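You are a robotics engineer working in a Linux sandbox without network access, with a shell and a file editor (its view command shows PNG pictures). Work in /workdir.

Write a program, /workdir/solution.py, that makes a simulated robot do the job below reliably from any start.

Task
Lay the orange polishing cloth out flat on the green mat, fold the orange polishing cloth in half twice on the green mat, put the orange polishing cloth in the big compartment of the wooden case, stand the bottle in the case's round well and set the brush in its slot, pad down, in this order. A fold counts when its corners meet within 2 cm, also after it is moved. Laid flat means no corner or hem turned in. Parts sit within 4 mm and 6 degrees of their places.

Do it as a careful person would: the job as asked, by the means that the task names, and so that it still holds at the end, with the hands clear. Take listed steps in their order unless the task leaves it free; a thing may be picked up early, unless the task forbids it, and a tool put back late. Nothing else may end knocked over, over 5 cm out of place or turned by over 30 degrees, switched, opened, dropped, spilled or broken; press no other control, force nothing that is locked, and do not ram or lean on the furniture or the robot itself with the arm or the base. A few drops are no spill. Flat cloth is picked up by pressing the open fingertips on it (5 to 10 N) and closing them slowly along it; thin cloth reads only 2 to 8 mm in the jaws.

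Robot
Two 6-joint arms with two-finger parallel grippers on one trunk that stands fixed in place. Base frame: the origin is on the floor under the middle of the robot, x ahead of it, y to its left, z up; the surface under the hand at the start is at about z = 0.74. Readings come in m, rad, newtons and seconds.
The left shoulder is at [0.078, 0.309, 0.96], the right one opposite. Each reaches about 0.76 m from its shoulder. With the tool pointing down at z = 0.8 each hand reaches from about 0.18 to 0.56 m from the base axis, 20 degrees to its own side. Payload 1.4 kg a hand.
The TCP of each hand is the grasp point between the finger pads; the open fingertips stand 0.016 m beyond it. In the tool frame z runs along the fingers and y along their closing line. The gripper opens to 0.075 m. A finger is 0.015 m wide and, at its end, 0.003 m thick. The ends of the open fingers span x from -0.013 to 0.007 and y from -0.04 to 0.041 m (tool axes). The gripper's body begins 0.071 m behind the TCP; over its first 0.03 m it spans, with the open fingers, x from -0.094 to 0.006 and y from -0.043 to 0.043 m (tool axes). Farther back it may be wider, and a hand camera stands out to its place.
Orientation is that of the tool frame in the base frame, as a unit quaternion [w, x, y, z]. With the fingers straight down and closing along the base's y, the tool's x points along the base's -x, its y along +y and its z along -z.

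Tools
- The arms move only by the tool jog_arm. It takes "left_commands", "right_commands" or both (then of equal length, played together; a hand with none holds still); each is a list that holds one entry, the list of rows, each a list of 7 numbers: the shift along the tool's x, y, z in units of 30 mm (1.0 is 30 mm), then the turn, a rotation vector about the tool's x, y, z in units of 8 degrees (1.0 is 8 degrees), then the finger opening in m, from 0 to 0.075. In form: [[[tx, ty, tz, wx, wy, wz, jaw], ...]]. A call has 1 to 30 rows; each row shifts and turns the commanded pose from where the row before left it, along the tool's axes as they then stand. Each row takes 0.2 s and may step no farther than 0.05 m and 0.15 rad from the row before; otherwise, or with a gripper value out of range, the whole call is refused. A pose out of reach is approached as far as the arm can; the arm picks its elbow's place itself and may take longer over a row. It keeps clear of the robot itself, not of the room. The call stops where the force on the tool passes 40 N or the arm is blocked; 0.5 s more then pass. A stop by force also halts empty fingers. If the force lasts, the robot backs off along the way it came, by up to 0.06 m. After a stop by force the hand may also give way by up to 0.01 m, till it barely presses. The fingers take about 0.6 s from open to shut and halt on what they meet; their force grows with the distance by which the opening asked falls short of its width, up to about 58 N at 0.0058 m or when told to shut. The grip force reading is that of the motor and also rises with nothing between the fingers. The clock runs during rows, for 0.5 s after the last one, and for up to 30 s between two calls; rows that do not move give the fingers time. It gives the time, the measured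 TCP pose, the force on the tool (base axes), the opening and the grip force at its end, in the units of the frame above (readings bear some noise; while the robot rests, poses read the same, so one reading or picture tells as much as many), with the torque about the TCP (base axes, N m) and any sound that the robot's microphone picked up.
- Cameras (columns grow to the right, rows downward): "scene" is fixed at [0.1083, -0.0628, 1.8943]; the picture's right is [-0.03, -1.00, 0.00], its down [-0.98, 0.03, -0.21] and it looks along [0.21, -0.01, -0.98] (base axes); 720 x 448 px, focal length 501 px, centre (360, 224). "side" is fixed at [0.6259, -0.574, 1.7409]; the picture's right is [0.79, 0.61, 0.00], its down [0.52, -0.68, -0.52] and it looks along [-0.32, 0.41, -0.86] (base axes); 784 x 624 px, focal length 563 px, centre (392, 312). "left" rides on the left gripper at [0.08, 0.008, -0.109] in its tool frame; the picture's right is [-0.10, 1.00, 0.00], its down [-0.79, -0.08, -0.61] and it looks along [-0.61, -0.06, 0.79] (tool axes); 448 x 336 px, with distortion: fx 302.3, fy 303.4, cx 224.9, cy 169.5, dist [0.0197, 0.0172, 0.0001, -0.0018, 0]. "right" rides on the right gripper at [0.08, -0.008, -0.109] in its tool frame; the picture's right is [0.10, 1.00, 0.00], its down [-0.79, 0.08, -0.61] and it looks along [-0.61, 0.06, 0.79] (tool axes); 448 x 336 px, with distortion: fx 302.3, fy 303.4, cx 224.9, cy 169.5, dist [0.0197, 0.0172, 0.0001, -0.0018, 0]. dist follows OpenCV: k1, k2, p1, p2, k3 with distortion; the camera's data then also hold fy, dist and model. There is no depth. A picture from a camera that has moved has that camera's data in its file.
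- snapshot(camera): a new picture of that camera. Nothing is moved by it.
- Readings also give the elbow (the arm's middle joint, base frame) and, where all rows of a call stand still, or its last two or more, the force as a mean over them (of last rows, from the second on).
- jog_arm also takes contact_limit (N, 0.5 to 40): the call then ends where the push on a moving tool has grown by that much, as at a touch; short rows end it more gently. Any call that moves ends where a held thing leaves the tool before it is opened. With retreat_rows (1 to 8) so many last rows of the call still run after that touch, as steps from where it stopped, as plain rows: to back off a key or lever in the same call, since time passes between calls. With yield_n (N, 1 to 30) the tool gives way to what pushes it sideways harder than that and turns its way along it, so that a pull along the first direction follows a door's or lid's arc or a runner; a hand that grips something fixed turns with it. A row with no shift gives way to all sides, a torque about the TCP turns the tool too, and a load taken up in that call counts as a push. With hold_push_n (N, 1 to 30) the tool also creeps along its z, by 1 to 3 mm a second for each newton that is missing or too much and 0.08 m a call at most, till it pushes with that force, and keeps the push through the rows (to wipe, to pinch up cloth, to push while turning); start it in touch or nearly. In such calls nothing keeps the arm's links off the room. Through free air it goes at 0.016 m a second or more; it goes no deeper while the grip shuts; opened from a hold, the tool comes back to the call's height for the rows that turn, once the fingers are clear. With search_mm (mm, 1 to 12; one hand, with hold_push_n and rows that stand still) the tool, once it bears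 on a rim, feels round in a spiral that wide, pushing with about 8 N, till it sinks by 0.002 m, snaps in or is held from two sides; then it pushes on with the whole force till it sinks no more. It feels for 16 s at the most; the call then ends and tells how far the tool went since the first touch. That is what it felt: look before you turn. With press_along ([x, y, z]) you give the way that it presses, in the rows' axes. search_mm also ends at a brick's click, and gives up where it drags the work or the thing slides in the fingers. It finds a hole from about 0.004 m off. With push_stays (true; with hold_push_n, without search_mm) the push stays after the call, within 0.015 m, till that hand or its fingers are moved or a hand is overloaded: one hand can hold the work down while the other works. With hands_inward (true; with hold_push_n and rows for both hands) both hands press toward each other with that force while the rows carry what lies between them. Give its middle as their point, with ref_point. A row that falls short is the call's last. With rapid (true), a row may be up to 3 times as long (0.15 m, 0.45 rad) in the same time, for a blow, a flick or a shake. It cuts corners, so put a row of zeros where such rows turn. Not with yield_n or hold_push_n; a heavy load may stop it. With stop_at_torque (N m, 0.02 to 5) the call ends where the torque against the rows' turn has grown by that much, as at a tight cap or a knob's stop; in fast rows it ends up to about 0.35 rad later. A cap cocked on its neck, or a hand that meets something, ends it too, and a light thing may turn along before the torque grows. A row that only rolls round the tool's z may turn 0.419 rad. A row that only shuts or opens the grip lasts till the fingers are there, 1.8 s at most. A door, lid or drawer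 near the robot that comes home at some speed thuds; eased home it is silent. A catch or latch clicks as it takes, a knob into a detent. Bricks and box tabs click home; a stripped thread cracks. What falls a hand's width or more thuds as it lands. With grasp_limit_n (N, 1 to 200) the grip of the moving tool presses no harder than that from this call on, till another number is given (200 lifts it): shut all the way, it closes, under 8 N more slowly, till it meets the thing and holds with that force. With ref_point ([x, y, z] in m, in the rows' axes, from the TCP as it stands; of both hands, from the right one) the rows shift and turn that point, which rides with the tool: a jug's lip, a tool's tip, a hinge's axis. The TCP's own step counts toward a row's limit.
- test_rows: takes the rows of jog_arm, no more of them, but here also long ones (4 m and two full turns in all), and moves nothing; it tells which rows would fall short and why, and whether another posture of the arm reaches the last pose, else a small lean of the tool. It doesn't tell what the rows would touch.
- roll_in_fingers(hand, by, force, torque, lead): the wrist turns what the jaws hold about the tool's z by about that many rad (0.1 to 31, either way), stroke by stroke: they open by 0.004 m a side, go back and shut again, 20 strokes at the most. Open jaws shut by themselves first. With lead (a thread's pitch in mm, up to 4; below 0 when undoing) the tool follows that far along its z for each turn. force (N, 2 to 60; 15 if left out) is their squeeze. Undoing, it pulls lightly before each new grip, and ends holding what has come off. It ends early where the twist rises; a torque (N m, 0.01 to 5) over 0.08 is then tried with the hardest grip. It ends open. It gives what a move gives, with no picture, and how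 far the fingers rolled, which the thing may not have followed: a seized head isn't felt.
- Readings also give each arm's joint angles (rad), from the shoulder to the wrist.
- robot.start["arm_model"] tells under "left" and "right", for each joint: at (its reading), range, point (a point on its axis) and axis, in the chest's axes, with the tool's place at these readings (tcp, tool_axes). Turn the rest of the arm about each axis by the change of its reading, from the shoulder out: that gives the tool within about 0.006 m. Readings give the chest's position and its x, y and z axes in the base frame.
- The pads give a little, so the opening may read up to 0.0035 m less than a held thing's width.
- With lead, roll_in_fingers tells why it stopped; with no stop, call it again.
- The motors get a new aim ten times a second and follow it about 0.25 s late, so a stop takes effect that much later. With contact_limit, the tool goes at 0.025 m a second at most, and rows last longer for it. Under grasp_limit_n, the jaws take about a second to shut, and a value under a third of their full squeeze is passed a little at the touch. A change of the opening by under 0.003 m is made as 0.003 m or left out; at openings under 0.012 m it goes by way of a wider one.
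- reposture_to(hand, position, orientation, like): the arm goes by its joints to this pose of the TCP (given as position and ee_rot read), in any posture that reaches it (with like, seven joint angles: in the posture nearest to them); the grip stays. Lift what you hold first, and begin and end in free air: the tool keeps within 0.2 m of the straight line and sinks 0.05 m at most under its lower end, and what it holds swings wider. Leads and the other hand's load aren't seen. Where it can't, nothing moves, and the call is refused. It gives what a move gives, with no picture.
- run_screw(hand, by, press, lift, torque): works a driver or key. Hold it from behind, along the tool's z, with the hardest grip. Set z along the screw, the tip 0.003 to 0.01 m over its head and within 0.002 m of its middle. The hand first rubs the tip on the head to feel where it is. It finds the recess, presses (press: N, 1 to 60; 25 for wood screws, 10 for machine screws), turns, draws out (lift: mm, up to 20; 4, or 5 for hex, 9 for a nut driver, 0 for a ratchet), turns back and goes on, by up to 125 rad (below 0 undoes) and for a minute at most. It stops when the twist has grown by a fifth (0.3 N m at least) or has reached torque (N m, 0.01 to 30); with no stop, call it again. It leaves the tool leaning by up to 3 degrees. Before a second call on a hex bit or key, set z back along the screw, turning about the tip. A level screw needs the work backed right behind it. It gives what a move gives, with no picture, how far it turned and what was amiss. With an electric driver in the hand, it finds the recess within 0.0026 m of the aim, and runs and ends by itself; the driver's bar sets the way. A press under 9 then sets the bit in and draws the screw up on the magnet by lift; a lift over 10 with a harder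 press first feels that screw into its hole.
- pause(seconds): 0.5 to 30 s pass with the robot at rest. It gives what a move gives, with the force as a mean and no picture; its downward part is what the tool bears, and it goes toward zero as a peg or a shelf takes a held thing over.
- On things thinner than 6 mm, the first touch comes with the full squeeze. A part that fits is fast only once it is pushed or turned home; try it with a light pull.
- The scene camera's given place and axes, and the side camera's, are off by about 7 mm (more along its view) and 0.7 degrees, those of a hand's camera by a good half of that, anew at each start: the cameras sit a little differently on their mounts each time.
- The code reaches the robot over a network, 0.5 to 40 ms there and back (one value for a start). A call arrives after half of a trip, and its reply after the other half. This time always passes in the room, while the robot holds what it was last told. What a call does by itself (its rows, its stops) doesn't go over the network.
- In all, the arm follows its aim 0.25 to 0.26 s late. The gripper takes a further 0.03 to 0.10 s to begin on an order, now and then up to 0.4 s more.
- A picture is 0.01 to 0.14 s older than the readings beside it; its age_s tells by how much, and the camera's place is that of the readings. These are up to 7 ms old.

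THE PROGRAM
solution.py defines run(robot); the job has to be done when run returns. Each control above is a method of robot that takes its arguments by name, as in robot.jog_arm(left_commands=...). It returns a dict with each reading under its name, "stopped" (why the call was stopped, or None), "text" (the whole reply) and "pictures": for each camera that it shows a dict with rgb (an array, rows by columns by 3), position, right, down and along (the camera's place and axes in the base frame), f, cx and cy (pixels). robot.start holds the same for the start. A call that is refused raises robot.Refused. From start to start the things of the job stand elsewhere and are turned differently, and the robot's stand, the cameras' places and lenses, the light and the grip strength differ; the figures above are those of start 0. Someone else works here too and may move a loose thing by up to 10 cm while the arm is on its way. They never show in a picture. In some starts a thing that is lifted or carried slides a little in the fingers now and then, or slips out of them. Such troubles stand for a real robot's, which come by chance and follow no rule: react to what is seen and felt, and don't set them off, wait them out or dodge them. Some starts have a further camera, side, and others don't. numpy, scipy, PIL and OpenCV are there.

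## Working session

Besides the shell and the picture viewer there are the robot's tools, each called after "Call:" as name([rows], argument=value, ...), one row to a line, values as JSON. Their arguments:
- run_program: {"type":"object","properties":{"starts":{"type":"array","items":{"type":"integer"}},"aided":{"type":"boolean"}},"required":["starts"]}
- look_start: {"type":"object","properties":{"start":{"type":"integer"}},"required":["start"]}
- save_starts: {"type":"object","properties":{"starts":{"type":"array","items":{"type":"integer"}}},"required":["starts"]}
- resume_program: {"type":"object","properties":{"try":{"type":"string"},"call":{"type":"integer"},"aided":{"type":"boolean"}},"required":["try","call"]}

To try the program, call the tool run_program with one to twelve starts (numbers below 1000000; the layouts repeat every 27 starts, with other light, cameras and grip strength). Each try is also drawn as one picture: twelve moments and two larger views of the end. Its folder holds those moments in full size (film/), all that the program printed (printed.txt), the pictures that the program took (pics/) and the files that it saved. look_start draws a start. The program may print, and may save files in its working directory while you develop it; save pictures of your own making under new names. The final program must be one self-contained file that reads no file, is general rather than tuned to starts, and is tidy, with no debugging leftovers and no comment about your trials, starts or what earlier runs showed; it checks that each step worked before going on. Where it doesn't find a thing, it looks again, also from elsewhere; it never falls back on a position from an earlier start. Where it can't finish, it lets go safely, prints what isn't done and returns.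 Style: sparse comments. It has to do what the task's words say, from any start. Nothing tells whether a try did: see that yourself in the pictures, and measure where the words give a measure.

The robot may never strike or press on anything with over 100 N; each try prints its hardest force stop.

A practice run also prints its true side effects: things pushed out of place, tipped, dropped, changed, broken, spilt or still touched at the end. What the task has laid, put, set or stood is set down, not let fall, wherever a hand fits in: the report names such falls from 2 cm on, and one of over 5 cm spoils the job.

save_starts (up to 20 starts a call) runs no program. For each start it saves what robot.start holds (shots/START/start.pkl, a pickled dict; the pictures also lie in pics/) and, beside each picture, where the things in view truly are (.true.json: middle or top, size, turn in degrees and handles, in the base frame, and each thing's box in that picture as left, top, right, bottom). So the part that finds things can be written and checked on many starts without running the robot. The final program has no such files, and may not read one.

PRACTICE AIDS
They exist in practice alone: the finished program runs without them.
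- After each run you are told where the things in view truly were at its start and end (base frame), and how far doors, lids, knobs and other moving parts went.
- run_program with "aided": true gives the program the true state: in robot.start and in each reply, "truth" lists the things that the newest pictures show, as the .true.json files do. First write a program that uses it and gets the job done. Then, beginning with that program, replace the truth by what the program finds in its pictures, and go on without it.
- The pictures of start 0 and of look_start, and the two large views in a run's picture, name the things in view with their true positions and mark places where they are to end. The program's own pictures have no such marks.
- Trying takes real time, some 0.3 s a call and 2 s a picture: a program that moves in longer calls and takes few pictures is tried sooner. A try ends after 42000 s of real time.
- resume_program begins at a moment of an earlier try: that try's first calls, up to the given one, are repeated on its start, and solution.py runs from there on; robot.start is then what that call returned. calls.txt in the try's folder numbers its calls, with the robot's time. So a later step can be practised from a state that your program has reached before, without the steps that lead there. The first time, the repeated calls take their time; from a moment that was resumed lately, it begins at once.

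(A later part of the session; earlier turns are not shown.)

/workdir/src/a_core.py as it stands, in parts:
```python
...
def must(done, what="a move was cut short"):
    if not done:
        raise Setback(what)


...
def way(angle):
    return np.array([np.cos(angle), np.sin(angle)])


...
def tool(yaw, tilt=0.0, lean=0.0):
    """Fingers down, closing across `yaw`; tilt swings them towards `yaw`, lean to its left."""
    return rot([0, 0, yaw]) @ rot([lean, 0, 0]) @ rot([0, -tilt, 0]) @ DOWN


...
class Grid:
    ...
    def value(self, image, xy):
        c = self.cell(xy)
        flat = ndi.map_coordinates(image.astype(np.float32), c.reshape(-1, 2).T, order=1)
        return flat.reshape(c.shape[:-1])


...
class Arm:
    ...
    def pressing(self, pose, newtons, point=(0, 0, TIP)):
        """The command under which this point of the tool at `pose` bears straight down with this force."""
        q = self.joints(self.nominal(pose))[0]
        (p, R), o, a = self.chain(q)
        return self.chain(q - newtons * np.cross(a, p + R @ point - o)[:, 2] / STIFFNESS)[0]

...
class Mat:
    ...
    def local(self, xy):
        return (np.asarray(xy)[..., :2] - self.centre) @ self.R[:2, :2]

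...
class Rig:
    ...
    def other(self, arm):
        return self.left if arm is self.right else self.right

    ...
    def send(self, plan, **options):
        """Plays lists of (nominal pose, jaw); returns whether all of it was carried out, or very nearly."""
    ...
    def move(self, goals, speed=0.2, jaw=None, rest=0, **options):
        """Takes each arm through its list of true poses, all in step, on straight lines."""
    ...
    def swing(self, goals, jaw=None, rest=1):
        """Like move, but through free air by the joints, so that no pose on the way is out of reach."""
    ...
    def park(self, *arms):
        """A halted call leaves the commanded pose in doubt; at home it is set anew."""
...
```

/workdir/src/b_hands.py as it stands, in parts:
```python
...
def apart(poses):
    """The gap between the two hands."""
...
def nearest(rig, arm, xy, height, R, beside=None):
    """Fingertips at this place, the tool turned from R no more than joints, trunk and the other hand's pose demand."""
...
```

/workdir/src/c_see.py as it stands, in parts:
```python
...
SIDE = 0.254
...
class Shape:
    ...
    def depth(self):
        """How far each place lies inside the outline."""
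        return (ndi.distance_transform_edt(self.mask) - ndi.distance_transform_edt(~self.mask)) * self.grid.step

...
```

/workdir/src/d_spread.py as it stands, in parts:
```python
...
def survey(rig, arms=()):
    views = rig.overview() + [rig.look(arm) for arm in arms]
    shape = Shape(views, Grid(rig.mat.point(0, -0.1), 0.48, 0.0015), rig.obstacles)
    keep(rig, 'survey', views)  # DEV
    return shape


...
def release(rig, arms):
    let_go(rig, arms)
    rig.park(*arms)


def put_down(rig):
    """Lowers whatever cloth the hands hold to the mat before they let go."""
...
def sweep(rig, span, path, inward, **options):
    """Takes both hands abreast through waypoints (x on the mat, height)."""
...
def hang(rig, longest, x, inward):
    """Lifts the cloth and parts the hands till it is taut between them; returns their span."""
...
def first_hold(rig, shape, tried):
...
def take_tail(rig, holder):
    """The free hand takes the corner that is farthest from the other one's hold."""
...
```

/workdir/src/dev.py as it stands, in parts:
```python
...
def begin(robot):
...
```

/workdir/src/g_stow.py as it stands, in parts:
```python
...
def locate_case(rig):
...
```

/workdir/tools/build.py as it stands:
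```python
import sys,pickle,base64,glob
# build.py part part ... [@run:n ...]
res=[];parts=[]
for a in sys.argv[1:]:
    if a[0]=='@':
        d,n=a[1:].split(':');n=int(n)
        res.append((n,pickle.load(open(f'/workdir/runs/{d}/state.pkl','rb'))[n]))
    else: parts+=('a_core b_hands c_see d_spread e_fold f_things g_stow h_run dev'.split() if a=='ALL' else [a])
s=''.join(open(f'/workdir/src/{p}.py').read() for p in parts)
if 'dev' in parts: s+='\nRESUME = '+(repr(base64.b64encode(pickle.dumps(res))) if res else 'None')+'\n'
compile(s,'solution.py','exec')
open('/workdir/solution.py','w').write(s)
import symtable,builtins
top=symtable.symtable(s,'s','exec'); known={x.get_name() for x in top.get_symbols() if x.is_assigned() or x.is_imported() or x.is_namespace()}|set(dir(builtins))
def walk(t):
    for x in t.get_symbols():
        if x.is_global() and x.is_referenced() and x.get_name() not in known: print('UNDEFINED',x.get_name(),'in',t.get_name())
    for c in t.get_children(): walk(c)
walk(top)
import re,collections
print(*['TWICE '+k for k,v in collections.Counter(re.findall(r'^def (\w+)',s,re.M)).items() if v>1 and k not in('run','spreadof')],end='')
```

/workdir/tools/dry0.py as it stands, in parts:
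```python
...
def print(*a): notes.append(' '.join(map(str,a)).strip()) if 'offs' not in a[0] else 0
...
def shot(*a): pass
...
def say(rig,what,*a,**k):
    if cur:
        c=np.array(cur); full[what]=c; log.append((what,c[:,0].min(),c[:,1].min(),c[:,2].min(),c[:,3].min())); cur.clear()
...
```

```bash
cd /workdir && grep -n "def tool" -A5 src/a_core.py && cat tools/dry0.py && cat > src/x_smooth.py <<'EOF'


def wipe(rig, shape, arm, through, course):
    """The other hand pins the cloth's far rim while this one wipes across it, which unrolls the flaps that it meets."""
    pin, along = rig.other(arm), way(course)
    steps = np.arange(-0.3, 0.3, 0.002)
    on = steps[shape.grid.value(shape.depth(), through + steps[:, None] * along) > 0.01]
    must(len(on))
    spot = through + on[0] * along
    track = [spot + s * along for s in np.arange(0.025, min(np.ptp(on) + 0.13, 0.3), 0.02)]
    track = [xy for xy in track if (np.abs(rig.mat.local(xy) - [-0.01, -0.06]) < [0.165, 0.225]).all()]
    must(len(track) > 2)

    def pose(hand, xy, height, beside=None):
        return nearest(rig, hand, xy, height, tool(0, 0.15, -0.55 * hand.sign), beside)

    def pair(height):
        held = pose(pin, spot, height, pose(arm, track[0], height))
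        return {pin: held, arm: pose(arm, track[0], height, held)}

    must(apart(pair(0)) > 0.015, "there is no room for both hands")
    must(rig.swing({hand: pose(hand, xy + [0, 0.04 * hand.sign], 0.08) for hand, xy in ((pin, spot), (arm, track[0]))}, jaw=0))
    stages = pair(0.035), pair(0.008)
    must(rig.move({hand: [stage[hand] for stage in stages] for hand in rig.arms}, speed=0.12))
    held = pair(0.001)[pin]
    must(rig.send({pin: [(pin.pressing(held, PIN), 0)],
                   arm: [(arm.pressing(pose(arm, xy, 0.001, held), WIPE), 0) for xy in track[:1] * 2 + track]}))
    shot(rig, 'side' if 'side' in rig.fixed else 'scene', 'w')  # DEV
    rig.move({hand: [pose(hand, xy + [0, out * hand.sign], height) for out, height in ((0, 0.015), (0.03, 0.06))]
              for hand, xy in ((pin, spot), (arm, track[-1]))}, speed=0.15)
    rig.park()
PIN, WIPE = 7, 2.0
EOF
cat > src/exp93.py <<'EOF'
def main(robot):
    global LIMIT, WIPE
    LIMIT = 330
    rig = begin(robot); locate_case(rig); tried = []
    WIPE = (1.0, 2.5)[int(rig.mat.centre.sum() * 1e5) % 2]; print('WIPE', WIPE)
    for _ in range(3):
        if first_hold(rig, survey(rig), tried): break
        release(rig, rig.arms)
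    holder = next(arm for arm in rig.arms if arm.holding)
    if take_tail(rig, holder):
        span = hang(rig, 0.3, -0.14, np.pi / 2)
        sweep(rig, span, [(-0.08, 0.165), (0.04, 0.015)], np.pi / 2, speed=0.15)
        release(rig, rig.arms)
    put_down(rig)
    for k in range(12):
        shape = survey(rig); say(rig, 'W%d area %.2f' % (k, shape.area / SIDE ** 2))
        arm = rig.arms[k % 2]
        course = arm.sign * np.pi / 2 + (1.1, 1.1, -1.1, -1.1, 0, 0)[k % 6]
        try: wipe(rig, shape, arm, shape.centre, course)
        except Setback as s: print('  setback', s); release(rig, rig.arms)
    shape = survey(rig); say(rig, 'W area %.2f' % (shape.area / SIDE ** 2))
EOF
python3 tools/build.py $(cat tools/ALL) x_smooth exp93; grep -n "class Grid" -A22 src/a_core.py
```

```text
70:def tool(yaw, tilt=0.0, lean=0.0):
71-    """Fingers down, closing across `yaw`; tilt swings them towards `yaw`, lean to its left."""
72-    return rot([0, 0, yaw]) @ rot([lean, 0, 0]) @ rot([0, -tilt, 0]) @ DOWN
73-
74-
75-def blend(a, b, t):
import sys,pickle,numpy as np,re
src=''.join(open(f'/workdir/src/{p}.py').read() for p in 'a_core b_hands c_see d_spread e_fold f_things g_stow'.split())
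exec(src)
import builtins
notes=[]; V=1
def print(*a): notes.append(' '.join(map(str,a)).strip()) if 'offs' not in a[0] else 0
def all3(*a): pass
def shot(*a): pass
def gauge(*a): pass
def mm(v): return np.round(np.asarray(v)*1000).astype(int).tolist()
last=[]
def keep(*a,**k): pass
def unmoved(*a): return True
def must(ok,what=''):
    if not ok: notes.append('MUST '+what)
start=pickle.load(open('/workdir/shots/0/start.pkl','rb'))
class RB: pass
rb=RB(); rb.start=start
MATS=[(0.475,-0.155),(0.525,-0.155),(0.525,-0.005),(0.475,0.045),(0.475,-0.105),(0.425,-0.055),(0.525,-0.105),(0.475,-0.005),(0.525,-0.055),(0.475,-0.055),(0.425,-0.105),(0.425,-0.005),(0.575,-0.055)]
log=[]; cur=[]; full={}
def say(rig,what,*a,**k):
    if cur:
        c=np.array(cur); full[what]=c; log.append((what,c[:,0].min(),c[:,1].min(),c[:,2].min(),c[:,3].min())); cur.clear()
class Dry(Rig):
    def look(s,c): pass
    def send(s,plan,**o):
        for i in range(max(map(len,plan.values()))):
            for a,st in plan.items():
                a.command,a.jaw=st[min(i,len(st)-1)]; a.reading=a.command; a.width=max(a.jaw,0.002)
            cur.append([*(a.joints(a.command)[1].min() if a in plan else 9 for a in s.arms),apart({a:a.aim for a in s.arms}),min(clearance(s,raised(a.aim,0.006+max(0,-(a.aim[0]+a.aim[1]@POINT)[2]+TABLE))).min()>-0.005 for a in s.arms)])
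        return True
class Sh:
    def __init__(s,c,yaw,size):
        s.c,s.yaw=np.array(c),yaw; last.append(s); h=np.array(size)/2
        t=np.linspace(-1,1,30); s.ring=s.c+np.vstack([np.c_[t*h[0],0*t+k*h[1]] for k in(1,-1)]+[np.c_[0*t+k*h[0],t*h[1]] for k in (1,-1)])@rot([0,0,yaw])[:2,:2].T
    def box(s): return {k:s.c+rot([0,0,s.yaw])[:2,:2]@(np.array(k)*0.125) for k in product((1,-1),repeat=2)},0
    def misfit(s,size): return s.c,s.yaw,0.003
def setup(m):
    rig=Dry(rb); rig.mat=Mat(np.array(m),0.0); rig.case=Case(at(np.array(m)+[-0.04,0.323]))
    rig.obstacles=[(np.array(m)+[-0.04,0.365],np.array([0.0975,0.1675]),0.035)]
    rig.park(); cur.clear(); log.clear(); notes.clear()
    return rig
130:class Grid:
131-    """A square raster on the table: rows run along x, columns along y."""
132-
133-    def __init__(self, centre, half, step):
134-        self.step = step
135-        self.origin = np.array(centre[:2], float) - half
136-        n = int(round(2 * half / step)) + 1
137-        self.xy = self.origin + np.stack(np.mgrid[:n, :n], -1) * step
138-
139-    def points(self, height=0.0):
140-        return np.dstack([self.xy, np.full(self.xy.shape[:2], TABLE + height)])
141-
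142-    def cell(self, xy):
143-        return (np.asarray(xy, float)[..., :2] - self.origin) / self.step
144-
145-    def value(self, image, xy):
146-        c = self.cell(xy)
147-        flat = ndi.map_coordinates(image.astype(np.float32), c.reshape(-1, 2).T, order=1)
148-        return flat.reshape(c.shape[:-1])
149-
150-
151-# ---------------------------------------------------------------- arms
152-
```

```bash
cd /workdir && ls src tools && cat src/x_smooth.py && cat src/exp93.py && wc -l src/[a-h]_*.py
```

```text
src:
a_core.py
b_hands.py
c_see.py
d_spread.py
dev.py
e_fold.py
exp1.py
exp10.py
exp11.py
exp12.py
exp13.py
exp14.py
exp15.py
exp16.py
exp17.py
exp18.py
exp19.py
exp2.py
exp20.py
exp21.py
exp22.py
exp23.py
exp24.py
exp25.py
exp26.py
exp27.py
exp28.py
exp29.py
exp3.py
exp30.py
exp31.py
exp32.py
exp33.py
exp34.py
exp35.py
exp36.py
exp37.py
exp38.py
exp4.py
exp40.py
exp41.py
exp42.py
exp43.py
exp44.py
exp45.py
exp46.py
exp47.py
exp48.py
exp49.py
exp5.py
exp50.py
exp51.py
exp52.py
exp53.py
exp54.py
exp55.py
exp56.py
exp57.py
exp58.py
exp59.py
exp6.py
exp60.py
exp61.py
exp62.py
exp63.py
exp64.py
exp65.py
exp66.py
exp7.py
exp70.py
exp71.py
exp72.py
exp73.py
exp74.py
exp75.py
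exp76.py
exp77.py
exp78.py
exp79.py
exp8.py
exp80.py
exp81.py
exp82.py
exp83.py
exp84.py
exp85.py
exp86.py
exp87.py
exp88.py
exp89.py
exp9.py
exp90.py
exp91.py
exp92.py
exp93.py
exp_cal.py
f_things.py
full.py
g_stow.py
h_run.py
k.py
kin0.py
old_fold.py
x_book.py
x_flip.py
x_single.py
x_smooth.py
x_trial.py
x_util.py

tools:
ALL
both.sh
build.py
cal10.py
cal11.py
cal12.py
cal13.py
cal14.py
cal15.py
cal16.py
cal17.py
cal9.py
calfit.py
calfit2.py
calfit3.py
calfit4.py
caseortho.py
cl.py
coarse.py
col.py
colfit.py
crop.py
down.txt
drawshape.py
dry.py
dry0.py
dry2.py
dry3.py
dry4.py
dry8.py
dry9.py
ed.py
edges.py
f1.py
f2.py
f3.py
f4.py
fittest.py
flat.txt
fp.py
jaws.py
k1.py
k2.py
kp.py
last.sh
lg.sh
lib.py
lying.py
mid.py
near.py
off.py
ortho.py
ov.py
over.py
overview.py
poses.py
raw.py
ridge.txt
rounds.py
seq.py
shapefit.py
side.py
square.txt
story.py
strip.txt
sum.sh
t1.py
t10.py
t11.py
t12.py
t13.py
t14.py
t2.py
t20.py
t21.py
t22.py
t3.py
t4.py
t5.py
t6.py
t7.py
t8.py
t9.py
tile.py
tips.py
tips2.py
v.sh
zoom.py
zz.py


def wipe(rig, shape, arm, through, course):
    """The other hand pins the cloth's far rim while this one wipes across it, which unrolls the flaps that it meets."""
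    pin, along = rig.other(arm), way(course)
    steps = np.arange(-0.3, 0.3, 0.002)
    on = steps[shape.grid.value(shape.depth(), through + steps[:, None] * along) > 0.01]
    must(len(on))
    spot = through + on[0] * along
    track = [spot + s * along for s in np.arange(0.025, min(np.ptp(on) + 0.13, 0.3), 0.02)]
    track = [xy for xy in track if (np.abs(rig.mat.local(xy) - [-0.01, -0.06]) < [0.165, 0.225]).all()]
    must(len(track) > 2)

    def pose(hand, xy, height, beside=None):
        return nearest(rig, hand, xy, height, tool(0, 0.15, -0.55 * hand.sign), beside)

    def pair(height):
        held = pose(pin, spot, height, pose(arm, track[0], height))
        return {pin: held, arm: pose(arm, track[0], height, held)}

    must(apart(pair(0)) > 0.015, "there is no room for both hands")
    must(rig.swing({hand: pose(hand, xy + [0, 0.04 * hand.sign], 0.08) for hand, xy in ((pin, spot), (arm, track[0]))}, jaw=0))
    stages = pair(0.035), pair(0.008)
    must(rig.move({hand: [stage[hand] for stage in stages] for hand in rig.arms}, speed=0.12))
    held = pair(0.001)[pin]
    must(rig.send({pin: [(pin.pressing(held, PIN), 0)],
                   arm: [(arm.pressing(pose(arm, xy, 0.001, held), WIPE), 0) for xy in track[:1] * 2 + track]}))
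    shot(rig, 'side' if 'side' in rig.fixed else 'scene', 'w')  # DEV
    rig.move({hand: [pose(hand, xy + [0, out * hand.sign], height) for out, height in ((0, 0.015), (0.03, 0.06))]
              for hand, xy in ((pin, spot), (arm, track[-1]))}, speed=0.15)
    rig.park()
PIN, WIPE = 7, 2.0
def main(robot):
    global LIMIT, WIPE
    LIMIT = 330
    rig = begin(robot); locate_case(rig); tried = []
    WIPE = (1.0, 2.5)[int(rig.mat.centre.sum() * 1e5) % 2]; print('WIPE', WIPE)
    for _ in range(3):
        if first_hold(rig, survey(rig), tried): break
        release(rig, rig.arms)
    holder = next(arm for arm in rig.arms if arm.holding)
    if take_tail(rig, holder):
        span = hang(rig, 0.3, -0.14, np.pi / 2)
        sweep(rig, span, [(-0.08, 0.165), (0.04, 0.015)], np.pi / 2, speed=0.15)
        release(rig, rig.arms)
    put_down(rig)
    for k in range(12):
        shape = survey(rig); say(rig, 'W%d area %.2f' % (k, shape.area / SIDE ** 2))
        arm = rig.arms[k % 2]
        course = arm.sign * np.pi / 2 + (1.1, 1.1, -1.1, -1.1, 0, 0)[k % 6]
        try: wipe(rig, shape, arm, shape.centre, course)
        except Setback as s: print('  setback', s); release(rig, rig.arms)
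    shape = survey(rig); say(rig, 'W area %.2f' % (shape.area / SIDE ** 2))
  652 src/a_core.py
  216 src/b_hands.py
  151 src/c_see.py
  360 src/d_spread.py
  274 src/e_fold.py
  191 src/f_things.py
  237 src/g_stow.py
   33 src/h_run.py
 2114 total
```

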